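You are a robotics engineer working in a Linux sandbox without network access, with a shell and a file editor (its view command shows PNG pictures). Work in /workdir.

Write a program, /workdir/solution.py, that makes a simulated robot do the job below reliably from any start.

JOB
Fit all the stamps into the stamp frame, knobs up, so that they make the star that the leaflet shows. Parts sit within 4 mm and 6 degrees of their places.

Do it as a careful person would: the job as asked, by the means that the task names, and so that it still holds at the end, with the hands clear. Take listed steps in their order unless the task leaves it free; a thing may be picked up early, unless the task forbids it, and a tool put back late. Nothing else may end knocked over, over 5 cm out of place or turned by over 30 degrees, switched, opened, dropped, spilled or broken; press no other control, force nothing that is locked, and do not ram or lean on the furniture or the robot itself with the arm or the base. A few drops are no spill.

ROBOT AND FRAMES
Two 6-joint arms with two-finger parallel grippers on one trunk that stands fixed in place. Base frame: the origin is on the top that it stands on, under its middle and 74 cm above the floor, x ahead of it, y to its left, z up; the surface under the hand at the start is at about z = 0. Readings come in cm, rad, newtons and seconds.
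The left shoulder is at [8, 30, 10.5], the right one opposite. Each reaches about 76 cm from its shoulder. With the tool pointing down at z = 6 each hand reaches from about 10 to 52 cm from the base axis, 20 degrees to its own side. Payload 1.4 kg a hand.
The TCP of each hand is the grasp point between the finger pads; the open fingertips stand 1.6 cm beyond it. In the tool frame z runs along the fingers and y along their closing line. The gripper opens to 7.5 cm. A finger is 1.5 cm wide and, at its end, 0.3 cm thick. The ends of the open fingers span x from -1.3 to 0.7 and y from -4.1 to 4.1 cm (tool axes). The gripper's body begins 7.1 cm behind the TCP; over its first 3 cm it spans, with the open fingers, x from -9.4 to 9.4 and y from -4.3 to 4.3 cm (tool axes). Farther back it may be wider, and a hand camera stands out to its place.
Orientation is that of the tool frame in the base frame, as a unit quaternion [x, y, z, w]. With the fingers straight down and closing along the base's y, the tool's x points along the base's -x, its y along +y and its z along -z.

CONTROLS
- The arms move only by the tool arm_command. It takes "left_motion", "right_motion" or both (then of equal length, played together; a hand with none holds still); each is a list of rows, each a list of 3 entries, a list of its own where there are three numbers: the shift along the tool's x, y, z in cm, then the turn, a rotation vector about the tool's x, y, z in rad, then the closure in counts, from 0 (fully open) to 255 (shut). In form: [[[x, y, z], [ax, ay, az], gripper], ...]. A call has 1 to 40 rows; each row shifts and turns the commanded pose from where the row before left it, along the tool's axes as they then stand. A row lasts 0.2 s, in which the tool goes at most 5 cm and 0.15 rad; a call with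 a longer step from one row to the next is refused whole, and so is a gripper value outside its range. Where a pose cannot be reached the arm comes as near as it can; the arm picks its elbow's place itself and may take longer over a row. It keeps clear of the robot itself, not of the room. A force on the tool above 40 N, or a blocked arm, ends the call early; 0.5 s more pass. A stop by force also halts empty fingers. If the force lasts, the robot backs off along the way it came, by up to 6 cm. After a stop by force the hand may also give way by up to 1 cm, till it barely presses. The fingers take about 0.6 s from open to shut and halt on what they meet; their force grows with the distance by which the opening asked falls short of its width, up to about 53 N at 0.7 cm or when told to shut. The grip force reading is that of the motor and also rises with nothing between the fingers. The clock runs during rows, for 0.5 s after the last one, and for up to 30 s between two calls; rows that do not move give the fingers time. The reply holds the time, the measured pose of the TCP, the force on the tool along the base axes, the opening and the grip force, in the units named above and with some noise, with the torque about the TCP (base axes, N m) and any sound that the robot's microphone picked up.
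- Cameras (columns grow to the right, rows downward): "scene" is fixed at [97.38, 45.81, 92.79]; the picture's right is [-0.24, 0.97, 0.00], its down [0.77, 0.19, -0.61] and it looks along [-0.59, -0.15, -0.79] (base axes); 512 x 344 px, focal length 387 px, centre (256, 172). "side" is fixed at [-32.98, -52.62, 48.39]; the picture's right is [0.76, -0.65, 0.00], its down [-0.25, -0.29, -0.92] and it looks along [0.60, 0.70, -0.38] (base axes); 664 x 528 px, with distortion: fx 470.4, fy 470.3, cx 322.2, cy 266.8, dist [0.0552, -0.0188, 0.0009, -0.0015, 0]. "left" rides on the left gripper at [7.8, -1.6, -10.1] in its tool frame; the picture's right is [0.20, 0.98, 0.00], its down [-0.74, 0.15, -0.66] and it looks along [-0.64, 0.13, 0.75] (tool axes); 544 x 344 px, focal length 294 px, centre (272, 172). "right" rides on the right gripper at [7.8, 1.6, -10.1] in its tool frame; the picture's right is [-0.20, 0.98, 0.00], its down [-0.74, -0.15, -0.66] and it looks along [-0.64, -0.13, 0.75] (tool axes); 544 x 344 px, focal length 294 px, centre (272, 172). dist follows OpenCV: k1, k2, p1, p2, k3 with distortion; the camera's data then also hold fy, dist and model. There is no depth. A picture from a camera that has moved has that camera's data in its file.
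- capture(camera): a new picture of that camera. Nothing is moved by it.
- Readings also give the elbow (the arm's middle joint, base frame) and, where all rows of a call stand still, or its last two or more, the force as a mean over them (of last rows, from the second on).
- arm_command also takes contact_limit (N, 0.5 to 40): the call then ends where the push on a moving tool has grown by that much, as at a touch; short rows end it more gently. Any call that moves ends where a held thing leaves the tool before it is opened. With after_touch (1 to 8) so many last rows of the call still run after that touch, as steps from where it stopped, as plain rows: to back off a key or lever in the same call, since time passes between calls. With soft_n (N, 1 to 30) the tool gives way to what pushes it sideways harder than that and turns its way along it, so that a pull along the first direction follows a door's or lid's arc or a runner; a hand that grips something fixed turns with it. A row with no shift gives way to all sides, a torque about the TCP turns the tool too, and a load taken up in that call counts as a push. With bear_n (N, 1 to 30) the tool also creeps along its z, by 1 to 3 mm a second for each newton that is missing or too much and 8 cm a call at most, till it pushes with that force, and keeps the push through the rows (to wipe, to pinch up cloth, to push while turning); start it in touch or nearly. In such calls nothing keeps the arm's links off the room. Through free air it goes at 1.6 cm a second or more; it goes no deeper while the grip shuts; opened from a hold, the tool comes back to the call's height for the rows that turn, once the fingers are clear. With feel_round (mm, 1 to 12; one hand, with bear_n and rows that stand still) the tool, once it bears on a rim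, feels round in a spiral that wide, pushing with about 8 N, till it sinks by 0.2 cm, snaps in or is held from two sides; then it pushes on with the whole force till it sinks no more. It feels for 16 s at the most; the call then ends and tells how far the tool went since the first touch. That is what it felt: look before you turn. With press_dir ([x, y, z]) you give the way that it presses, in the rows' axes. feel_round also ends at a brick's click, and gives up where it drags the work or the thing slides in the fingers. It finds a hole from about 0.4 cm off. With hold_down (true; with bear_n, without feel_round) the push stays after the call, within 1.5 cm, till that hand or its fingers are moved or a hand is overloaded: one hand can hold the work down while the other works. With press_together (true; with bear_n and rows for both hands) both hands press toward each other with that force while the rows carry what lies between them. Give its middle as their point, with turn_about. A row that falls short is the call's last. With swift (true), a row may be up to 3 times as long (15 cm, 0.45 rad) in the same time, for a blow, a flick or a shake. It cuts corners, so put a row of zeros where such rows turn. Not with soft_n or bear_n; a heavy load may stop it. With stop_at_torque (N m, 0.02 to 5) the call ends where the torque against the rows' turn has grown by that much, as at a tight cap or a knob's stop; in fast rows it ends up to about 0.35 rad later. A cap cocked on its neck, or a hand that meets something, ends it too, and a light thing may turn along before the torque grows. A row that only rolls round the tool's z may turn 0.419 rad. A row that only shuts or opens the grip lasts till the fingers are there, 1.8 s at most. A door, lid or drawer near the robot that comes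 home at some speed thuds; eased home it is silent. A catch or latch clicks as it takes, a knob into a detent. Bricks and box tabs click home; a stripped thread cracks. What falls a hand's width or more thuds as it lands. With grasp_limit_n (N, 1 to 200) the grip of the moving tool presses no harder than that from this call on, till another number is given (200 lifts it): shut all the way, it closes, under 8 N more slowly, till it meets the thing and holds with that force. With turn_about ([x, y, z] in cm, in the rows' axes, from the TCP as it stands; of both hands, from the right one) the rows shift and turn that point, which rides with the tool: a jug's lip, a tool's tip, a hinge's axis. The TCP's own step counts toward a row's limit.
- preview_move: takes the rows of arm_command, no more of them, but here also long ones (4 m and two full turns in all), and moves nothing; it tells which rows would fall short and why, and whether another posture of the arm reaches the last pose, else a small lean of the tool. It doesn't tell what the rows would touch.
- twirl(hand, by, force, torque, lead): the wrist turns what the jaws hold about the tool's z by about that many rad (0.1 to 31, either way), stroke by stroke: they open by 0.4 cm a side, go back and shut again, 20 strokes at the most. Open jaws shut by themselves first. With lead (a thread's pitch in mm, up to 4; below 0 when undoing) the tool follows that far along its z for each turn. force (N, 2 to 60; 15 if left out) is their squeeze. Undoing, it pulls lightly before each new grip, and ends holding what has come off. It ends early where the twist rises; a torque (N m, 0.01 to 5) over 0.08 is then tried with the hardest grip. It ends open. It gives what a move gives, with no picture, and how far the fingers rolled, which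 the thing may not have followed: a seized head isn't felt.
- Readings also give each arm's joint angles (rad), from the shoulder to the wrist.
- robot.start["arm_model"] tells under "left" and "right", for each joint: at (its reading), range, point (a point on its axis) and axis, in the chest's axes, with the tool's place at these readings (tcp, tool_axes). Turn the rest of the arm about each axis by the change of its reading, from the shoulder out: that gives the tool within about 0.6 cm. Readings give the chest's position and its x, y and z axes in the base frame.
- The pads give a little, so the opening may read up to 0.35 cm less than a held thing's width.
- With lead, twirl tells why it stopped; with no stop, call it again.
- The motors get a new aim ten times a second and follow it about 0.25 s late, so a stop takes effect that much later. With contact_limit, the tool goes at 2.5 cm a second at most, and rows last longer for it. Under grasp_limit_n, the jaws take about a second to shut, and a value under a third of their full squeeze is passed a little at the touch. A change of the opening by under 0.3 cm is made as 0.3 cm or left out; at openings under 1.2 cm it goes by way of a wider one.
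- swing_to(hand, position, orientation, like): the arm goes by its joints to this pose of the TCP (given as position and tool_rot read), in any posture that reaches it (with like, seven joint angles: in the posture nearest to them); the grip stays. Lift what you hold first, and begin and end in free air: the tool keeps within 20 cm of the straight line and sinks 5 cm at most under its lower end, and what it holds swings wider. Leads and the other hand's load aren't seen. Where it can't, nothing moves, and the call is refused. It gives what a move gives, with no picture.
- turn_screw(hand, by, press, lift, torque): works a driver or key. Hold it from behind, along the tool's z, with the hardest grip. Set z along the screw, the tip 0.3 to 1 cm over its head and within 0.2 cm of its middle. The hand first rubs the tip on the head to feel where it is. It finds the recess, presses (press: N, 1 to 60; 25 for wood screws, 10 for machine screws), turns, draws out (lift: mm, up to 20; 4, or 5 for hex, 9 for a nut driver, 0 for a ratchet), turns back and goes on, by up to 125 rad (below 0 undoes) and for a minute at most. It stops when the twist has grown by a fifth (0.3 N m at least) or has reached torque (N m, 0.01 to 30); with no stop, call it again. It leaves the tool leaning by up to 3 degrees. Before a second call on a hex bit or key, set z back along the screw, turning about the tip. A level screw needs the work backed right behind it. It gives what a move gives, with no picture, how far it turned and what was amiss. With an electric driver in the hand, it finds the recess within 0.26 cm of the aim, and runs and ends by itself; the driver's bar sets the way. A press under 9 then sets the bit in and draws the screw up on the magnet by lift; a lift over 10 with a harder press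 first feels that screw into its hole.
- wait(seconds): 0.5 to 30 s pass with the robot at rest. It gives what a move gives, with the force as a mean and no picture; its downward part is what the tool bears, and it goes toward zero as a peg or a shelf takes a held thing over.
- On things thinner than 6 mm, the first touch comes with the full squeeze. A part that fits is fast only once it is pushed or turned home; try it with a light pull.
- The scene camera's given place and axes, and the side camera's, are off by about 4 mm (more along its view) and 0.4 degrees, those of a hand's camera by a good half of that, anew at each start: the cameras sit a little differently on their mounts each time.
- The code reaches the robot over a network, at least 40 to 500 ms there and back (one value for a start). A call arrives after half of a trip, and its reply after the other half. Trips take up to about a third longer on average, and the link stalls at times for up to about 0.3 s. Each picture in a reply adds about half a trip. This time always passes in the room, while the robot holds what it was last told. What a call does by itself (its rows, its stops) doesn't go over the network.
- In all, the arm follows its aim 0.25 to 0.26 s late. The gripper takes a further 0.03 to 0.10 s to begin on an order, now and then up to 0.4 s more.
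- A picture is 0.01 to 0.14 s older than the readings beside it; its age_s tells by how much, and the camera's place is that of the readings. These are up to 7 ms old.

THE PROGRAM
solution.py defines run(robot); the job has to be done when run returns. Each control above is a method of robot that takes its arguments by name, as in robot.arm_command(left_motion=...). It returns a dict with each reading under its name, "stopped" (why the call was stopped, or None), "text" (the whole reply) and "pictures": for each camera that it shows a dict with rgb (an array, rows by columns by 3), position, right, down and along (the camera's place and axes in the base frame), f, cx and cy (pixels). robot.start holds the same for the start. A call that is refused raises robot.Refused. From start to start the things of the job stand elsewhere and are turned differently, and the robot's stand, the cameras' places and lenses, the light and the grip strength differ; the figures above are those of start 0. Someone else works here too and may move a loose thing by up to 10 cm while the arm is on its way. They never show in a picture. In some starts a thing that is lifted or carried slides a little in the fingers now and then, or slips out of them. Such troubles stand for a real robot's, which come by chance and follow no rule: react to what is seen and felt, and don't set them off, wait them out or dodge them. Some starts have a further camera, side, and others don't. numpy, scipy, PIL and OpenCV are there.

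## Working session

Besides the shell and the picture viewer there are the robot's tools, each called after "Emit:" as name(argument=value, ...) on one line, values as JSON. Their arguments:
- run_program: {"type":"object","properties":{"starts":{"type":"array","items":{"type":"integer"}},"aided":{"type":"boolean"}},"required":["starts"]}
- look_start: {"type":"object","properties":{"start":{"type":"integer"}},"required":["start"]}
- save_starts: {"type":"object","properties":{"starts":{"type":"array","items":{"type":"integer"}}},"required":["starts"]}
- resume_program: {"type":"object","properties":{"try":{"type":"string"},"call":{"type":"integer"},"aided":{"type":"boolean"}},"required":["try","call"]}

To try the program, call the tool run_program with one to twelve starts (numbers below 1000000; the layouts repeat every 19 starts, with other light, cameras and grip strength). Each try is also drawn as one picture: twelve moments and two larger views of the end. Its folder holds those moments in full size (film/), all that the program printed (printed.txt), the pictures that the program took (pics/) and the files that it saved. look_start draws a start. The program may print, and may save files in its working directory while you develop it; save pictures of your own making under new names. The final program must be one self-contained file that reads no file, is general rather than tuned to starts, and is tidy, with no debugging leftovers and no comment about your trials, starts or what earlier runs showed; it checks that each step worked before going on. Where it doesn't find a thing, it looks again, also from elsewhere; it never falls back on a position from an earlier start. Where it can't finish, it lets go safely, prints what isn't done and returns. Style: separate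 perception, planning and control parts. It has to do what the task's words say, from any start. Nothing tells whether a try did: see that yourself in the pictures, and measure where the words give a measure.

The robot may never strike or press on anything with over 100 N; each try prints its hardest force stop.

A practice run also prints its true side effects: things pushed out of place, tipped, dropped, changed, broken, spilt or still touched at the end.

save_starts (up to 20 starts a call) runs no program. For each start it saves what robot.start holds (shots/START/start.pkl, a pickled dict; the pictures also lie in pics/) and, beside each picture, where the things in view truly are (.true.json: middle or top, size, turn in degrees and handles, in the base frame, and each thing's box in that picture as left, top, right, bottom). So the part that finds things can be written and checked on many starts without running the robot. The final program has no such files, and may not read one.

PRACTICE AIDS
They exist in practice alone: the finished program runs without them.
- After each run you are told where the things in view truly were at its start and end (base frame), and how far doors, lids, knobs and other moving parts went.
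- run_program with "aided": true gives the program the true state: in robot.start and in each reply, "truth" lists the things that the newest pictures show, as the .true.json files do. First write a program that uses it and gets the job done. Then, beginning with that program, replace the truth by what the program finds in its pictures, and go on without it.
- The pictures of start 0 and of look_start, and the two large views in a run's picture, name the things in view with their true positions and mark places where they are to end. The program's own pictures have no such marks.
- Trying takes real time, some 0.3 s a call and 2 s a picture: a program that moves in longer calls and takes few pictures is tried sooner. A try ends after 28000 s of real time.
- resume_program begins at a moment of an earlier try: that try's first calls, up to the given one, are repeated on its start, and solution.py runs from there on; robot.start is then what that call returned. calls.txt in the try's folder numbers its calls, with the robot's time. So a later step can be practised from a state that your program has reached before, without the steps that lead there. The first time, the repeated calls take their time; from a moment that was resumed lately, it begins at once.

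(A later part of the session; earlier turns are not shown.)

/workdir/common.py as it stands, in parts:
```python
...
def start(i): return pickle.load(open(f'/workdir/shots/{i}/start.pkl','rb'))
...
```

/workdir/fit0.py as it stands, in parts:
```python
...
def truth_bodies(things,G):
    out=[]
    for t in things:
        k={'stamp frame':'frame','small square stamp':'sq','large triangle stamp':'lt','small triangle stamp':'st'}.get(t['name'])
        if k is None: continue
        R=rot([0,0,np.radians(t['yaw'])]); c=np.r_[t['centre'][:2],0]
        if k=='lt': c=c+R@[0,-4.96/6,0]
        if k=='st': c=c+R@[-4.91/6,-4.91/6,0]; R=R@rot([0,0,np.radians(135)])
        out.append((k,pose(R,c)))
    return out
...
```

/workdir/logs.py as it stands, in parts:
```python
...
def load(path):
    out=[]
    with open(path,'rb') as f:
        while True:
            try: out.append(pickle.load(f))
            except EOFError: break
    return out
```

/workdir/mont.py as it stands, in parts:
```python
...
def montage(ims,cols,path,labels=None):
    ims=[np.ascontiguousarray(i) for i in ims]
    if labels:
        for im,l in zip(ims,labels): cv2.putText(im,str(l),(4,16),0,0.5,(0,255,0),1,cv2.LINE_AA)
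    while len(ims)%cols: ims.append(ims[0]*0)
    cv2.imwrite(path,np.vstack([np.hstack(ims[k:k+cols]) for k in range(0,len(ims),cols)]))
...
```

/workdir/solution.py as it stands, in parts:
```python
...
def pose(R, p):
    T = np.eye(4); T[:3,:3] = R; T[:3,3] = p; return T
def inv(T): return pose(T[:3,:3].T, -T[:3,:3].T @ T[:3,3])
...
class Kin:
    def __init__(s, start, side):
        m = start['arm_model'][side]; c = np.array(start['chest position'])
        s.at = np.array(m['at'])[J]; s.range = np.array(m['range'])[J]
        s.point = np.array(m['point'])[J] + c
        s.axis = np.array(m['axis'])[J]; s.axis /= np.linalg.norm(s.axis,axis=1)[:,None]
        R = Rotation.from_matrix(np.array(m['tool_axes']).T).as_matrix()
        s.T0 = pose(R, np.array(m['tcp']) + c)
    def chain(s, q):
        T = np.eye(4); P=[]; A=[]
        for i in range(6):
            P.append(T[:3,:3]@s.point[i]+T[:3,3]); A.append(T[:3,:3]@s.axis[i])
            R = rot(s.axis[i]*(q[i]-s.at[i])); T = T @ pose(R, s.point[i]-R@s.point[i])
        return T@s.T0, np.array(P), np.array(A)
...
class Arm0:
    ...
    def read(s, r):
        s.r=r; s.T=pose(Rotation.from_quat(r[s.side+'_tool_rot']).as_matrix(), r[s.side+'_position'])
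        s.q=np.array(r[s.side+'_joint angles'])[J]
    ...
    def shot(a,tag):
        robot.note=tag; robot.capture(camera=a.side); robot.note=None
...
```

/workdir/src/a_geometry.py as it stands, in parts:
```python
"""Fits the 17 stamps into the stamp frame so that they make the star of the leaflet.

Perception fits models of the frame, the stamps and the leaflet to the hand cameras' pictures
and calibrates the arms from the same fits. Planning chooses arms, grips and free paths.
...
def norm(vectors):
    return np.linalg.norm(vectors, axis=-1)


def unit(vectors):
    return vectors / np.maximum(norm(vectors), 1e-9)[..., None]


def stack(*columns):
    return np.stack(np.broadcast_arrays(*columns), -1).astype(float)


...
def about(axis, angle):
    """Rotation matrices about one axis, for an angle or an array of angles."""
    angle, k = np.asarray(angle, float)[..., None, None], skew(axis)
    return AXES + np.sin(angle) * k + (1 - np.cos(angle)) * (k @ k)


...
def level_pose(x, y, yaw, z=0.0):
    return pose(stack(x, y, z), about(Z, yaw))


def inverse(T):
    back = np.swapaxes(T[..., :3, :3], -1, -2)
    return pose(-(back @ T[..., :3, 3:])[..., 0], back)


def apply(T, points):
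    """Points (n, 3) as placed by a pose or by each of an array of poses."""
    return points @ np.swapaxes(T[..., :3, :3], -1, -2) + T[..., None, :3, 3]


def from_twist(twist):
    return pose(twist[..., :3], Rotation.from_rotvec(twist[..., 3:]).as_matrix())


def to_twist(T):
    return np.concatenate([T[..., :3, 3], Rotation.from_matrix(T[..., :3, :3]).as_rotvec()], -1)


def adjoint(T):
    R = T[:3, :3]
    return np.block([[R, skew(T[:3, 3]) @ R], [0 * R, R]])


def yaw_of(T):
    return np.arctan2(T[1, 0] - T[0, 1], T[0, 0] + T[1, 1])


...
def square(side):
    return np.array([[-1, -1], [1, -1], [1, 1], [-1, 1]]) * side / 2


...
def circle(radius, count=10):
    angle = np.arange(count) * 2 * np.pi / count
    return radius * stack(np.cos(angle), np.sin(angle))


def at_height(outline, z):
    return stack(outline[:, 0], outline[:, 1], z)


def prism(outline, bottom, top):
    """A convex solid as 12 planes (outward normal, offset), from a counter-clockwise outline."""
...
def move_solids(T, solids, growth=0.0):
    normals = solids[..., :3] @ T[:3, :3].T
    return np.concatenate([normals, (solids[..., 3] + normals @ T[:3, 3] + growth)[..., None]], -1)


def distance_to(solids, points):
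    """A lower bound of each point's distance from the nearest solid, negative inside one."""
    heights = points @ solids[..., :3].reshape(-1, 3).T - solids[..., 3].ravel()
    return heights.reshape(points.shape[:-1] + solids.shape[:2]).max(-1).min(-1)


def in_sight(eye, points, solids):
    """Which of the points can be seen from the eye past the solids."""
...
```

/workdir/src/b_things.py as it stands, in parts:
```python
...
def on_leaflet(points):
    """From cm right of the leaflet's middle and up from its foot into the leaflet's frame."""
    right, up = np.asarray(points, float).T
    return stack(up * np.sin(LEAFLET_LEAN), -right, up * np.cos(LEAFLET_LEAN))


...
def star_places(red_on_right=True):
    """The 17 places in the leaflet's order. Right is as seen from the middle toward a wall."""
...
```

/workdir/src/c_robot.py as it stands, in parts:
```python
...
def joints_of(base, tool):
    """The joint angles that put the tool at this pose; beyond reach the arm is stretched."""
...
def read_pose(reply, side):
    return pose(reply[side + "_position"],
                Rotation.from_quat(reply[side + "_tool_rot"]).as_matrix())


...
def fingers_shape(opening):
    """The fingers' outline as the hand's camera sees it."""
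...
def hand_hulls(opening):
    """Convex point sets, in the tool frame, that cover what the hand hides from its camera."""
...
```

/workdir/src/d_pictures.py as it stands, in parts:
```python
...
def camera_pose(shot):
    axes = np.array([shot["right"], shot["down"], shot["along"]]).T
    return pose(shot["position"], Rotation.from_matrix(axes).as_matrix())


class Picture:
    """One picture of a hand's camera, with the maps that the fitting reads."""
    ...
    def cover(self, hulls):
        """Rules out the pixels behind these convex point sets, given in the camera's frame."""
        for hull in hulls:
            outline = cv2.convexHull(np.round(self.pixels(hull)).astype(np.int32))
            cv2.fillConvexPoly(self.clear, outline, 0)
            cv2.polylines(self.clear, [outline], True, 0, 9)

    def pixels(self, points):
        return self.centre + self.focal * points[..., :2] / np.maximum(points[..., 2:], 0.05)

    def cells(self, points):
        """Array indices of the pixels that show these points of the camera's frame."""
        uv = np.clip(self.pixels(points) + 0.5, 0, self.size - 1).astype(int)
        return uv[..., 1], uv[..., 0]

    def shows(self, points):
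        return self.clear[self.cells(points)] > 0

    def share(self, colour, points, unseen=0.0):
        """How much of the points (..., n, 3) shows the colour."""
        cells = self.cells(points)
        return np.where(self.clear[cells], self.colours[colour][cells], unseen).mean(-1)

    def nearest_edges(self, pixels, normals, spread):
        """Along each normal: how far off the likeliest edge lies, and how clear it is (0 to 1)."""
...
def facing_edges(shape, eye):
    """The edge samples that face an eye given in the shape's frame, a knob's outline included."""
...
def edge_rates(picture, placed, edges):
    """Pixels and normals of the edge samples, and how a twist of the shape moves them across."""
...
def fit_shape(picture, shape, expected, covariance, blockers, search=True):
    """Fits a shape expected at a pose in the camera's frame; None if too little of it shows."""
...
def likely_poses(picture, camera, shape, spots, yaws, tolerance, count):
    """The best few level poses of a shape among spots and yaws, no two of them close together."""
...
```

```bash
cd /workdir/src
cat > e_world.py <<'E'
# ======================================================================================
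# Perception: where the arms and the things truly are
# ======================================================================================

JOINTS = [0, 1, 3, 4, 5, 6]       # the readings that stand for a joint
# Deviations of a pose: x, y, z, and turns about x, y, z.
LEVEL = np.array([1.0, 1.0, 0.02, 0.002, 0.002, 0.15])         # lies flat, roughly there
ASKEW = np.array([1.0, 1.0, 0.6, 0.2, 0.2, 0.15])              # may rest on something
NUDGED = np.array([0.7, 0.7, 0, 0, 0, 0.08])
GRIPPED = np.array([0.25, 0.25, 0.25, 0.06, 0.06, 0.06])
FIT_ERROR = {"frame": (0.025, 0.0015), "leaflet": (0.6, 0.03), "fingers": (0.04, 0.02)}


class Filter:
    """A Kalman filter over nodes, each of which owns a block of the state."""

    def __init__(self):
        self.covariance, self.nodes = np.zeros((0, 0)), []

    def add(self, node, deviation):
        size = len(self.covariance)
        node.block = slice(size, size + len(deviation))
        self.covariance = np.pad(self.covariance, (0, len(deviation)))
        self.nodes.append(node)
        self.loosen(node, deviation)

    def loosen(self, node, deviation, keep=1.0):
        """Adds doubt about a node; with keep under 1, what was known of it fades."""
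        keep = np.broadcast_to(keep, len(deviation))
        self.covariance[node.block] *= keep[:, None]
        self.covariance[:, node.block] *= keep
        self.covariance[node.block, node.block] += np.diag(np.square(deviation))

    def spread(self, rates):
        return rates @ self.covariance @ rates.T

    def update(self, rates, information, pull, error):
        cross = self.covariance @ rates.T
        gain = cross @ np.linalg.inv(np.eye(6) + information @ (rates @ cross + np.diag(error ** 2)))
        self.covariance -= gain @ information @ cross.T
        self.covariance = (self.covariance + self.covariance.T) / 2
        change = gain @ pull
        for node in self.nodes:
            node.correct(change[node.block])


@dataclass(eq=False)
class Body:
    """A rigid thing whose pose is estimated relative to what carries it (None: the table)."""
    shape: Shape
    parent: object
    pose: np.ndarray
    block: slice = None
    sightings: int = 0
    last_seen: int = -1           # the number of the last picture that it was fitted in
    missed: bool = False          # the last good look at its place did not show it

    def correct(self, change):
        self.pose = self.pose @ from_twist(change)

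    def placed(self):
        return self.pose if self.parent is None else self.parent.placed() @ self.pose

    def rates(self, size):
        """The body's twist in the base frame for a change of each element of the state."""
        rates = np.zeros((6, size)) if self.parent is None else self.parent.rates(size)
        rates[:, self.block] += adjoint(self.placed())
        return rates

    def solids(self, growth=0.0):
        return move_solids(self.placed(), self.shape.solids, growth)


class ArmModel:
    """Maps an arm's joint readings to where its tool truly is."""
    OFFSET, PLAY, SAG, STAND = slice(0, 6), slice(6, 12), slice(12, 18), slice(18, 24)
    PLAY_DEVIATION = np.array([0.003, 0.0015, 0.002, 0.0025, 0.0025, 0.0025])
    DEVIATION = np.r_[0.015, 0.015, 0.02, 0.045, 0.045, 0.045, PLAY_DEVIATION,
                      0, 0.008, 0.015, 0.01, 0.01, 0, 1.0, 0.3, 0.7, 0.008, 0.012, 0]

    def __init__(self, side, start, estimator):
        build, tool = start["arm_model"][side], read_pose(start, side)
        self.side, self.filter, self.block = side, estimator, None
        self.base = np.r_[build["point"][0][:2], 0]
        self.limits = np.array(build["range"])[JOINTS].T
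        self.error = np.zeros(24)
        self.joints, self.opening = joints_of(self.base, tool), start[side + "_grip_width"]
        self.mount = inverse(tool) @ camera_pose(start["pictures"][side])
        self.camera, self.fingers = Body(None, self, self.mount), Body(None, self, pose())
        estimator.add(self, self.DEVIATION)
        estimator.add(self.camera, [0.22] * 3 + [0.005] * 3)
        estimator.add(self.fingers, [0.06] * 3 + [0.002] * 3)

    def correct(self, change):
        self.error += change

    def moved_to(self, tool):
        """Takes in a new reading. The play in a joint is drawn anew as that joint moves."""
        joints = joints_of(self.base, tool)
        keep = np.ones(24)
        keep[self.PLAY] = 0.3 + 0.7 * np.exp(-np.abs(joints - self.joints) / 0.06)
        self.joints, self.error = joints, self.error * keep
        self.filter.loosen(self, self.DEVIATION * np.sqrt(1 - keep ** 2), keep)

    def stand(self):
        return pose(self.base) @ from_twist(self.error[self.STAND]) @ pose(-self.base)

    def levers(self, q):
        tool, points, axes = chain(self.base, q)
        return (np.cross(apply(tool, WRIST + 3.6 * Z) - points, -Z) * axes).sum(-1) / 30

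    def deflection(self, q):
        return self.error[self.OFFSET] + self.error[self.PLAY] + self.error[self.SAG] * self.levers(q)

    def links(self, q):
        """As chain, but as the arm truly stands at these readings."""
        tool, points, axes = chain(self.base, q + self.deflection(q))
        stand = self.stand()
        return stand @ tool, apply(stand, points), axes

    def placed(self):
        return self.links(self.joints)[0]

    def readings_for(self, tool):
        q = joints_of(self.base, inverse(self.stand()) @ tool)
        return q - self.deflection(q - self.deflection(q))

    def rates(self, size):
        _, points, axes = self.links(self.joints)
        turns = np.vstack([np.cross(points, axes).T, axes.T])
        rates = np.zeros((6, size))
        rates[:, self.block] = np.hstack([turns, turns, turns * self.levers(self.joints),
                                          adjoint(pose(self.base))])
        return rates

    def solids(self):
        """Boxes around the arm's links and its hand."""
        tool, points, axes = self.links(self.joints)
        solids = [move_solids(tool, box((-9.4, 9.4), (-5.5, 5.5), (-20, -6))),
                  move_solids(tool, box((-5, 1), (-5, 5), (-6, 1.6)))]
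        for a, b in zip(points[1:4], points[2:5]):
            along = unit(b - a)
            link = pose(a, np.array([np.cross(axes[1], along), axes[1], along]).T)
            solids.append(move_solids(link, box((-5, 5), (-4.5, 4.5), (-4, norm(b - a) + 4))))
        return np.array(solids)


class World:
    """All that the pictures have shown so far."""

    def __init__(self, start):
        self.filter = Filter()
        self.arms = {side: ArmModel(side, start, self.filter) for side in ("left", "right")}
        self.frame, self.leaflet, self.stamps = None, None, []
        self.pictures = 0
        self.red_on_right = 0.0   # votes read off the leaflet's view from above
        self.fixtures = np.array([prism(circle(6.8), 0, 14), prism(circle(4), 14, 120)] +
                                 [prism(circle(4.5) + arm.base[:2], 0, 14)
                                  for arm in self.arms.values()])

    def things(self):
        return [body for body in (self.frame, self.leaflet, *self.stamps) if body]

    def lacking(self):
        """The shapes of which not all are known to be somewhere."""
        found = [body.shape for body in self.things() if not body.missed]
        return [shape for shape in (*STAMPS.values(), FRAME, LEAFLET)
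                if found.count(shape) < (4 if shape.is_stamp and shape.name != "yellow" else 1)]

    def rehome(self, body, parent, deviation, placed=None):
        """Hands a body over to another carrier and forgets how exactly it was known."""
        placed = body.placed() if placed is None else placed
        body.parent, body.pose = parent, placed if parent is None else inverse(parent.placed()) @ placed
        self.filter.loosen(body, deviation, keep=0.0)

    def observe(self, arm, shot):
        self.pictures += 1
        arm.moved_to(camera_pose(shot) @ inverse(arm.mount))
        look = Look(self, arm, Picture(shot))
        look.find_fingers()
        aim = apply(arm.camera.placed(), np.array([20 * Z]))[0]
        unmatched = [body for body in sorted(self.things(), key=lambda b: look.rank(b, aim))
                     if not look.follow(body, patient=False)]
        for body in unmatched:
            look.follow(body, patient=True)
        for shape in self.lacking():
            look.discover(shape)
        if self.leaflet and self.leaflet.last_seen == self.pictures:
            self.red_on_right += look.read_plan()
        return look


class Look:
    """Brings the world up to date with one picture."""

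    def __init__(self, world, arm, picture):
        self.world, self.arm, self.picture, self.filter = world, arm, picture, world.filter
        self.fits = {}

    @staticmethod
    def rank(body, aim):
        return norm(body.placed()[:3, 3] - aim) + {FRAME: -12, LEAFLET: 99}.get(body.shape, 0)

    def blockers(self, subject):
        """The solids that may hide part of a body, in the camera's frame."""
        world, eye = self.world, self.arm.camera.placed()[:3, 3]
        growth = 0.25 if subject.shape is FRAME else -0.04
        way = subject.placed()[:3, 3] - eye
        solids = [world.fixtures] + [arm.solids() for arm in world.arms.values() if arm is not self.arm]
        for body in world.things():
            offset = body.placed()[:3, 3] - eye
            aside = norm(offset - way * np.clip(offset @ way / (way @ way), 0, 1))
            if body is not subject and not body.missed \
                    and aside < body.shape.radius + subject.shape.radius + 3:
                solids.append(body.solids(0.15 if body.parent is self.arm else growth))
        return move_solids(inverse(self.arm.camera.placed()), np.vstack(solids))

    def relative_rates(self, body):
        """How the state moves the body, in its own frame, as the camera sees it."""
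        size = len(self.filter.covariance)
        own = np.zeros((6, size)) if body.block is None else body.rates(size)
        return adjoint(inverse(body.placed())) @ (own - self.arm.camera.rates(size))

    @staticmethod
    def fit_error(body):
        return np.repeat(FIT_ERROR.get(body.shape.name, (0.03, 0.006)), 3)

    def fit(self, body, slack=0.0):
        covariance = (self.filter.spread(self.relative_rates(body))
                      + np.diag(self.fit_error(body) ** 2 + np.square(slack)))
        return fit_shape(self.picture, body.shape, inverse(self.arm.camera.placed()) @ body.placed(),
                         covariance, self.blockers(body))

    def accept(self, body, fit):
        self.filter.update(self.relative_rates(body), fit.information, fit.pull, self.fit_error(body))
        body.sightings, body.last_seen, body.missed = body.sightings + 1, self.world.pictures, False
        self.fits[body] = fit

    def find_fingers(self):
        """Finds where the fingers are from the camera, then leaves their pixels out."""
        fingers = self.arm.fingers
        fingers.shape = fingers_shape(self.arm.opening)
        if self.arm.opening > 2 and fingers.sightings < 6:
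            covariance = self.filter.spread(self.relative_rates(fingers)) + np.eye(6) * 1e-5
            fit = fit_shape(self.picture, fingers.shape, inverse(self.arm.camera.pose) @ fingers.pose,
                            covariance, np.zeros((0, 12, 4)))
            if fit and fit.matched > 0.7:
                self.accept(fingers, fit)
        to_camera = inverse(self.arm.camera.pose) @ fingers.pose
        self.picture.cover([apply(to_camera, hull) for hull in hand_hulls(self.arm.opening)])

    def distance(self, body):
        return norm(body.placed()[:3, 3] - self.arm.camera.placed()[:3, 3])

    def follow(self, body, patient):
        """Fits a known body. Patient, it also tries a shifted pose and notes if the body is gone."""
        points = apply(inverse(self.arm.camera.placed()) @ body.placed(), body.shape.edges[:, 0])
        if self.distance(body) > 65 or self.picture.shows(points).mean() < 0.12:
            return True
        fit = self.fit(body)
        if fit is None or fit.seen < (0.25 if body.shape.is_stamp else 0.12):
            return True
        if fit.matched > 0.62 and fit.colour > 0.3 and fit.surprise < 6:
            self.accept(body, fit)
            return True
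        if not patient or fit.seen < (0.5 if body.shape.is_stamp else 0.25):
            return False
        for slack in (NUDGED, ASKEW) if body.shape.is_stamp else (NUDGED,):
            wider = self.fit(body, slack)
            if wider and wider.matched > max(0.72, fit.matched + 0.2) and wider.colour > 0.45:
                self.filter.loosen(body, slack)
                self.accept(body, wider)
                return True
        if self.distance(body) < 45 and (fit.matched < 0.45 or fit.colour < 0.15):
            body.missed = True
        return False

    def search_spots(self, shape):
        """Where on the table such a thing could be, going by colour."""
        camera = self.arm.camera.placed()
        x = np.arange(44, 62, 1.0) if shape is LEAFLET else np.arange(-4, 72, 0.8)
        spots = stack(x[:, None], camera[1, 3] + np.arange(-50, 50, x[1] - x[0]), 0).reshape(-1, 3)
        spots = spots[norm(spots - camera[:3, 3]) < 55]
        colour, patch = next(iter(shape.patches.items()))
        if shape is not LEAFLET:
            patch = at_height(circle(0.42 * shape.radius, 8), PLATE)
        probes = apply(inverse(camera) @ pose(spots), patch)
        likely = self.picture.share(colour, probes) > (0.45 if shape.is_stamp else 0.2)
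        if colour == "white":
            likely &= self.picture.texture[self.picture.cells(probes)].mean(-1) > 0.05
        spots = spots[likely]
        if shape.is_stamp and len(spots):
            known = np.vstack([self.world.fixtures] +
                              [body.solids() for body in self.world.things() if not body.missed])
            spots = spots[distance_to(known, spots + 0.6 * Z) > 0.8]
            spots = spots[in_sight(camera[:3, 3], spots + PLATE * Z, known)]
        return spots if shape.is_stamp else spots[::2]

    def discover(self, shape):
        """Searches the picture for things of a shape that aren't known yet."""
        yaws = (np.radians(np.arange(-12, 13, 4)) if shape is LEAFLET else
                np.radians(np.arange(0, 360 / shape.turns, 10 if shape.radius < 6 else 5)))
        for guess in likely_poses(self.picture, self.arm.camera.placed(), shape,
                                  self.search_spots(shape), yaws, 0.4 + shape.radius / 20,
                                  6 if shape.is_stamp else 2):
            rivals = [body for body in self.world.things() if not body.missed and
                      (body.shape is shape if not shape.is_stamp else
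                       body.shape.is_stamp and norm(body.placed()[:3, 3] - guess[:3, 3]) < 3)]
            body = Body(shape, None, guess)
            fit = None if rivals else self.fit(body, LEVEL)
            if fit and fit.seen > (0.6 if shape.is_stamp else 0.3) and fit.colour > 0.45 \
                    and fit.matched > (0.8 if shape.is_stamp else 0.68):
                self.accept(self.enrol(body), fit)

    def enrol(self, body):
        """Enters a newly found body, in the place of a missed one of its shape if there is one."""
        world = self.world
        missed = [known for known in world.things() if known.shape is body.shape and known.missed]
        if missed:
            known = min(missed, key=lambda b: norm(b.placed()[:3, 3] - body.pose[:3, 3]))
            turns = [level_pose(0, 0, 2 * np.pi * k / body.shape.turns) for k in range(body.shape.turns)]
            world.rehome(known, None, LEVEL, body.pose)
            return known
        self.filter.add(body, LEVEL)
        if body.shape.is_stamp:
            world.stamps.append(body)
        else:
            setattr(world, body.shape.name, body)
        return body

    def read_plan(self):
        """Votes on whether the leaflet's view from above has red on the right of white."""
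        placed = inverse(self.arm.camera.placed()) @ self.world.leaflet.placed()
        vote = 0.0
        for place in star_places():
            if place.colour in ("red", "teal"):
                spot = place.nominal[:2, 3] + circle(1.1, 6)
                points = apply(placed, on_leaflet(PLAN_MIDDLE + spot * PLAN_SIDE / FRAME_OUTER))
                redder = self.picture.share("red", points) - self.picture.share("teal", points)
                vote += redder if place.colour == "red" else -redder
        return vote


E
cd ..; cat > build.py <<'E'
import glob,sys
src=''.join(open(f).read() for f in sorted(glob.glob('/workdir/src/[a-y]_*.py'))).rstrip()+'\n'
open('/workdir/sol.py','w').write(src)
if len(sys.argv)>1:
    open('/workdir/solution.py','w').write(src+('\n\n'+open('/workdir/src/z_'+sys.argv[1]+'.py').read() if sys.argv[1]!='final' else ''))
E
cat > viz.py <<'E'
from sol import *
import sol
def overlay(look,shot,sc=1.5,all_=True):
    im=cv2.resize(shot['rgb'][...,::-1],None,fx=sc,fy=sc,interpolation=cv2.INTER_CUBIC); pic=look.picture
    cam=inverse(look.arm.camera.placed()); txt=[]
    for c in cv2.findContours(pic.clear,cv2.RETR_LIST,cv2.CHAIN_APPROX_SIMPLE)[0]: cv2.polylines(im,[(c*sc).astype(np.int32)],True,(255,0,255),1)
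    for b in look.world.things()+[look.arm.fingers]:
        if b is look.arm.fingers and b not in look.fits: continue
        P=cam@b.placed(); e=facing_edges(b.shape,inverse(P)[:3,3]); pts=apply(P,e[:,0]); ok=pts[:,2]>2
        if b is not look.arm.fingers: ok&=pic.shows(pts)&in_sight(np.zeros(3),pts,np.vstack([look.blockers(b),move_solids(P,b.shape.solids,-.09)]))
        if not ok.any(): continue
        f=look.fits.get(b); col=(0,255,0) if f else (0,0,255) if b.missed else (0,200,255)
        uv=pic.pixels(pts[ok])
        for p in uv: cv2.circle(im,tuple(np.round(((p+.5)*sc-.5)*16).astype(int)),12,col,-1,cv2.LINE_AA,4)
        if f: txt.append((uv.mean(0)*sc,f'{b.shape.name[0]}{f.matched*100:.0f}/{f.colour*100:.0f}'))
    im=np.ascontiguousarray(im[::-1,::-1])
    for p,t in txt:
        o=(int(im.shape[1]-p[0]),int(im.shape[0]-p[1])); cv2.putText(im,t,o,0,.4,(0,0,0),3,cv2.LINE_AA); cv2.putText(im,t,o,0,.4,(255,255,255),1,cv2.LINE_AA)
    return im
def truth_poses(things):
    out=[]
    for t in things:
        k={'stamp frame':'frame','small square stamp':'sq','large triangle stamp':'lt','small triangle stamp':'st'}.get(t['name'],'ysq' if 'square' in t['name'] else None)
        if k is None: continue
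        R=about(Z,np.radians(t['yaw'])); c=np.r_[t['centre'][:2],t['centre'][2]]
        if k=='lt': c=c+R@[0,-4.96/6,0]
        if k=='st': c=c+R@[-4.91/6,-4.91/6,0]; R=R@about(Z,np.radians(135))
        out.append((k,pose(c,R)))
    return out
KIND={'blue':'sq','white':'lt','red':'st','teal':'st','frame':'frame','yellow':'ysq'}
E
cat > p1.py <<'E'
import sys,time; from viz import *; from logs import load; from mont import montage
np.set_printoptions(precision=2,suppress=True,linewidth=200)
L=load(sys.argv[1]+'/log.pkl'); S=L[0][2]; w=World(S); ims=[];lab=[]
a,b=(int(sys.argv[2]),int(sys.argv[3])) if len(sys.argv)>2 else (0,999)
def obs(i,side,shot):
    t=time.time(); look=w.observe(w.arms[side],shot)
    print(i,side[0],f'{time.time()-t:.2f}s',len(w.stamps),' '.join(f'{k.shape.name[:2]}{"*" if k.sightings==1 else ""}{f.matched*100:.0f}' for k,f in look.fits.items()),'| missed',[k.shape.name for k in w.things() if k.missed])
    if a<=i<=b: ims.append(overlay(look,shot,1.1)); lab.append(f'{i} {side}')
for side in w.arms: obs(0,side,S['pictures'][side])
for i,(n,kw,r,dt,note) in enumerate(L[1:],1):
    if 't' in r:
        for side,arm in w.arms.items(): arm.opening=r[side+'_grip_width']; arm.moved_to(read_pose(r,side))
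    if n=='capture' and kw['camera'] in w.arms: obs(i,kw['camera'],r['pictures'][kw['camera']])
tp=truth_poses(S['truth'])
for b_ in w.things():
    P=b_.placed(); c=[(norm(T[:2,3]-P[:2,3]),T) for k,T in tp if k==KIND.get(b_.shape.name)]
    d,T=min(c,key=lambda x:x[0]) if c else (99,P); per=360/b_.shape.turns
    print(b_.shape.name,b_.sightings,P[:3,3],round(np.degrees(yaw_of(P)),1),(P[:2,3]-T[:2,3]),round((np.degrees(yaw_of(P)-yaw_of(T))+per/2)%per-per/2,1))
print(w.red_on_right,[s.name for s in w.lacking()])
for arm in w.arms.values(): print(np.degrees(arm.error[:6]),np.degrees(arm.error[12:18]),arm.error[18:21],np.degrees(arm.error[21:]),to_twist(inverse(arm.mount)@arm.camera.pose),arm.fingers.pose[:3,3])
if ims: montage(ims,3,'v/a.png',lab)
E
python3 build.py; python3 p1.py runs/004_start0 0 21
```

```text
0 l 1.08s 1 fi*91 wh*87 fr*85 le*94 | missed []
0 r 0.53s 2 fi*88 bl*91 | missed []
3 r 0.56s 5 le100 wh*99 wh*88 te*97 | missed []
5 r 0.35s 8 wh99 fr99 bl98 wh*99 re*96 te*99 | missed []
7 r 0.22s 9 fr99 wh100 te95 wh100 le96 re*95 | missed []
9 r 0.19s 11 wh99 wh99 bl*92 te*98 | missed []
11 r 0.21s 12 te99 bl94 re94 te92 fr100 bl99 te*93 | missed []
13 r 0.16s 12 bl96 te100 wh100 wh100 te95 fr99 | missed []
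17 l 0.19s 12 wh97 te95 te95 wh97 bl97 re96 | missed []
19 l 0.18s 12 wh100 fr89 te96 wh96 wh79 bl98 te100 te100 le97 | missed []
21 l 0.22s 12 fr95 wh76 wh98 re98 le84 | missed []
23 l 0.20s 14 fr100 le80 bl*90 re*93 | missed []
25 l 0.20s 16 re98 le99 bl*99 re*100 | missed []
27 l 0.11s 16 bl100 re93 bl99 | missed []
29 l 0.08s 16 bl97 | missed []
31 l 0.24s 19 bl95 ye*99 ye*99 ye*99 | missed []
33 l 0.14s 19 ye100 ye100 ye100 fr100 re87 | missed []
35 l 0.14s 19 fr99 ye100 ye100 ye100 | missed []
37 l 0.15s 19 fr99 ye98 ye98 ye98 bl93 | missed []
39 l 0.15s 19 fr97 te98 wh100 re90 bl93 | missed []
41 l 0.14s 19 fr98 re98 wh99 le96 | missed []
43 l 0.11s 19 fr88 re99 te100 te92 | missed []
46 l 0.14s 19 fr100 ye99 ye100 ye99 | missed []
48 l 0.15s 19 fr97 te86 le83 | missed []
50 l 0.12s 19 fr97 ye100 ye100 ye100 | missed []
52 l 0.19s 19 re91 wh89 le100 fr83 | missed []
54 l 0.13s 19 te98 fr66 | missed []
56 l 0.15s 19 fr97 | missed []
58 l 0.13s 19 fr99 re85 bl89 le97 | missed []
60 l 0.11s 19 fr99 te97 wh97 bl66 | missed []
62 l 0.15s 19 fr99 te97 wh98 le99 | missed []
64 l 0.12s 19 fr99 ye100 ye100 ye100 | missed []
frame 24 [36.89 28.06  0.01] -0.4 [ 5.59 -2.34] -0.4
leaflet 12 [53.44 29.58 -0.  ] -0.0 [0. 0.] 0.0
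white 1 [59.36 35.36 -0.01] 130.8 [15.63 30.85] -175.2
blue 5 [54.92 -8.13  0.01] -1.6 [-0.28 -0.43] -0.6
white 9 [43.64  4.12  0.  ] -54.4 [-0.09 -0.39] -0.4
white 4 [54.92 12.7   0.  ] -89.8 [11.19  8.18] -35.8
teal 3 [ 51.69 -19.3   -0.  ] 118.2 [-10.68 -20.54] -85.8
white 9 [28.97  1.07  0.  ] -32.1 [-0.1  -0.23] -0.1
red 3 [62.25  0.78  0.  ] -156.6 [-0.13 -0.47] -0.6
teal 11 [31.06 11.85 -0.01] 65.7 [-0.09 -0.22] -0.3
red 4 [15.35  7.3  -0.  ] 177.4 [-0.11 -0.15] -0.6
blue 5 [ 31.66 -14.    -0.01] 46.0 [-0.24 -0.3 ] -1.0
teal 5 [ 12.49 -11.07   0.  ] -17.7 [-0.14 -0.18] -0.7
teal 2 [ 51.71 -19.3    0.01] 118.1 [-10.66 -20.54] -85.9
blue 3 [47.44 76.26  0.  ] 82.7 [ 0.44 -0.24] -0.3
red 7 [42.9  60.63 -0.  ] -156.1 [ 0.33 -0.31] -0.1
blue 5 [25.24 74.6  -0.  ] 39.0 [ 0.24 -0.1 ] -0.0
red 1 [63.16 57.3   0.  ] -27.2 [ 0.34 -0.33] -0.2
yellow 7 [12.54 50.47  0.  ] 30.2 [0. 0.] 0.0
yellow 7 [12.54 50.47  0.  ] 30.2 [0. 0.] 0.0
yellow 7 [12.54 50.47  0.  ] 30.2 [0. 0.] 0.0
8.392752 []
[-0.34  0.38 -0.06  2.5  -2.27 -2.34] [ 0.   -0.11  0.51  0.39  0.04  0.  ] [ 1.38 -0.04 -0.59] [ 0.3  -0.71  0.  ] [-0.05  0.12 -0.3  -0.   -0.   -0.  ] [0.03 0.02 0.02]
[ 0.32 -0.09 -0.04 -2.2   0.16 -0.41] [0.   0.26 0.04 0.05 0.   0.  ] [-1.2  -0.18 -0.39] [-0.15 -0.5   0.  ] [ 0.23 -0.16 -0.21 -0.   -0.   -0.  ] [-0.02  0.01  0.01]
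```

View /workdir/v/a.png

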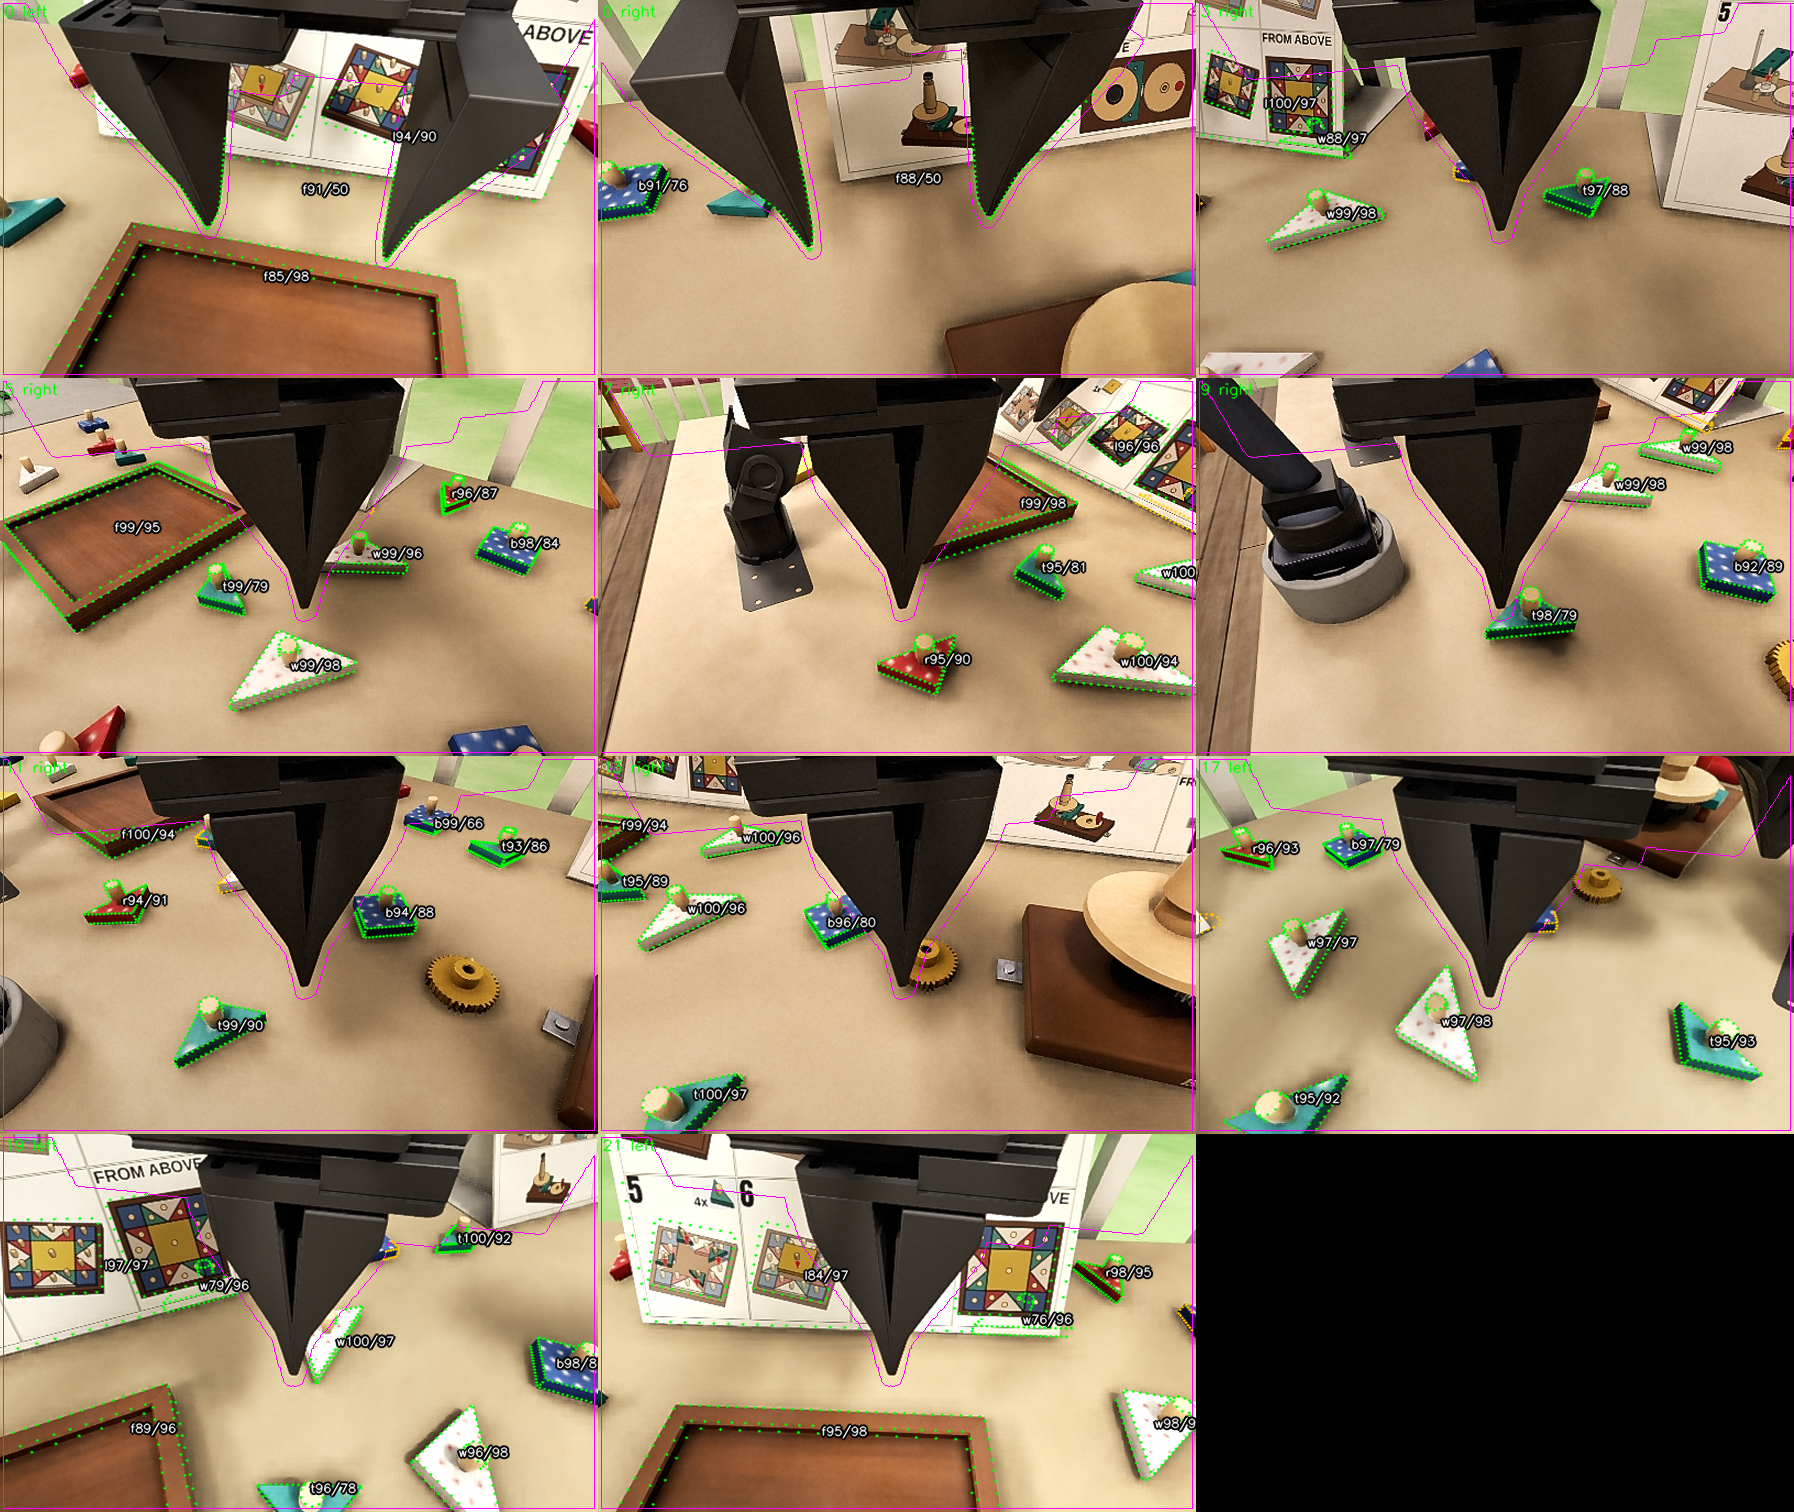

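```bash
cd /workdir; cat > t16.py <<'E'
from viz import *; from common import start; from logs import load; from mont import montage
from scipy.optimize import least_squares
np.set_printoptions(precision=2,suppress=True,linewidth=200)
D=[]
for i in range(19):
    S=start(i); w=World(S)
    for side,arm in w.arms.items():
        pic=Picture(S['pictures'][side]); look=Look(w,arm,pic); look.find_fingers()
        D.append([pic,inverse(arm.camera.pose)@arm.fingers.pose,arm.mount,arm.opening,S['pictures'][side],side,look.fits.get(arm.fingers)])
print([round(d[6].matched,2) if d[6] else None for d in D])
# polyline: back edge (x,z)*4, outer edge (x fixed .75; t,z)*4
p0=np.array([-4.3,-3.6,-2.5,-1.2,-.75,1.15,-.1,1.6, .16,1.6,.56,-1.2,1.4,-3.1,2.3,-5.0])
def lines(p,o):
    out=[]
    for s in (1,-1):
        b=p[:8].reshape(4,2); f=p[8:].reshape(4,2)
        out.append(np.vstack([stack(b[:,0],s*o/2,b[:,1]),stack(.73,s*(o/2+f[:,0]),f[:,1])]))
    return out
CNT=[8,8,3,3,10,6,6]
def samp(p,o):
    P=[];T=[]
    for l in lines(p,o):
        for a,b,n in zip(l,l[1:],CNT):
            for k in range(n): P.append(a+(b-a)*(k+.5)/n); T.append(unit(b-a))
    return np.stack([P,T,T],1)
p=p0.copy(); off=np.array([to_twist(d[2]@d[1]) for d in D])
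for it in range(6):
    M=[]
    for d,o in zip(D,off):
        T=inverse(d[2])@from_twist(o); px,n,_=edge_rates(d[0],T,samp(p,d[3])); dd,c=d[0].nearest_edges(px,n,3 if it<3 else 1.5); M.append((px+dd[:,None]*n,n,c))
    def f(x):
        r=[]; e=samp(x[:16],7.49)[:,0]
        for d,o,(tp,n,c) in zip(D,x[16:].reshape(-1,6),M):
            r.append(((d[0].pixels(apply(inverse(d[2])@from_twist(o),e))-tp)*n).sum(1)*c); r.append(o/[.2,.2,.2,.01,.01,.01]*.4)
        return np.concatenate(r+[(x[:16]-p0)*[1,30,1,1,1,1,1,1,1,1,1,1,1,30,1,30]])
    s=least_squares(f,np.r_[p,off.ravel()],loss='soft_l1',f_scale=.5,max_nfev=6); p=s.x[:16]; off=s.x[16:].reshape(-1,6)
    print(p,np.median(np.abs(s.fun)),off.mean(0),off.std(0))
ims=[]
for k in (0,1,9,22):
    d=D[k]; T=inverse(d[2])@from_twist(off[k]); im=cv2.resize((255*(d[4]['rgb'][...,::-1]/255)**.7).astype(np.uint8),None,fx=1.7,fy=1.7,interpolation=cv2.INTER_CUBIC)
    P=lambda x:((d[0].pixels(apply(T,x))+.5)*1.7-.5).round().astype(np.int32)
    for l in lines(p,7.49): cv2.polylines(im,[P(l)],False,(0,255,0),1)
    for z in (-5.5,-6,-6.5,-7):
        for y in range(-7,8): cv2.circle(im,tuple(P(np.array([[.8,y,z]]))[0]),3 if y else 5,(0,0,255) if z==-6 else (255,200,0),-1)
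    ims.append(im[::-1,::-1])
montage(ims,2,'v/a.png')
E
python3 t16.py
```

```text
[0.91, 0.88, 0.9, 0.93, 0.89, 0.87, 0.92, 0.92, 0.9, 0.88, 0.92, 0.89, 0.87, 0.92, 0.89, 0.91, 0.92, 0.9, 0.92, 0.9, 0.9, 0.92, 0.91, 0.91, 0.88, 0.88, 0.88, 0.92, 0.91, 0.91, 0.9, 0.9, 0.9, 0.92, 0.92, 0.91, 0.89, 0.89]
[-4.24 -3.65 -2.5  -1.2  -0.75  1.15 -0.09  1.56  0.15  1.56  0.64 -1.21  1.39 -3.1   2.21 -5.04] 0.23708769214346764 [-0.05 -0.    0.06  0.   -0.   -0.  ] [0.2  0.16 0.26 0.   0.   0.01]
[-4.   -3.27 -1.76 -0.03 -0.71  1.25  0.03  1.52  0.15  1.51  0.67 -1.53  1.29 -3.1   1.94 -4.76] 0.20797620082601165 [-0.01 -0.    0.03 -0.   -0.02 -0.  ] [0.2  0.17 0.28 0.01 0.01 0.02]
[-4.02 -3.26 -1.78 -0.02 -0.66  1.24  0.03  1.55  0.15  1.52  0.67 -1.53  1.29 -3.1   1.95 -4.77] 0.17692735140359964 [-0.01  0.    0.03  0.   -0.02  0.  ] [0.2  0.17 0.28 0.   0.   0.01]
[-4.02 -3.26 -1.78 -0.02 -0.66  1.24  0.03  1.55  0.15  1.52  0.67 -1.53  1.29 -3.1   1.95 -4.77] 0.17728375147555087 [-0.01  0.    0.03  0.   -0.02  0.  ] [0.2  0.17 0.28 0.   0.   0.01]
[-4.02 -3.26 -1.78 -0.02 -0.66  1.24  0.03  1.55  0.15  1.52  0.67 -1.53  1.29 -3.1   1.95 -4.77] 0.17728375147555087 [-0.01  0.    0.03  0.   -0.02  0.  ] [0.2  0.17 0.28 0.   0.   0.01]
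[-4.02 -3.26 -1.78 -0.02 -0.66  1.24  0.03  1.55  0.15  1.52  0.67 -1.53  1.29 -3.1   1.95 -4.77] 0.17728375147555087 [-0.01  0.    0.03  0.   -0.02  0.  ] [0.2  0.17 0.28 0.   0.   0.01]
```

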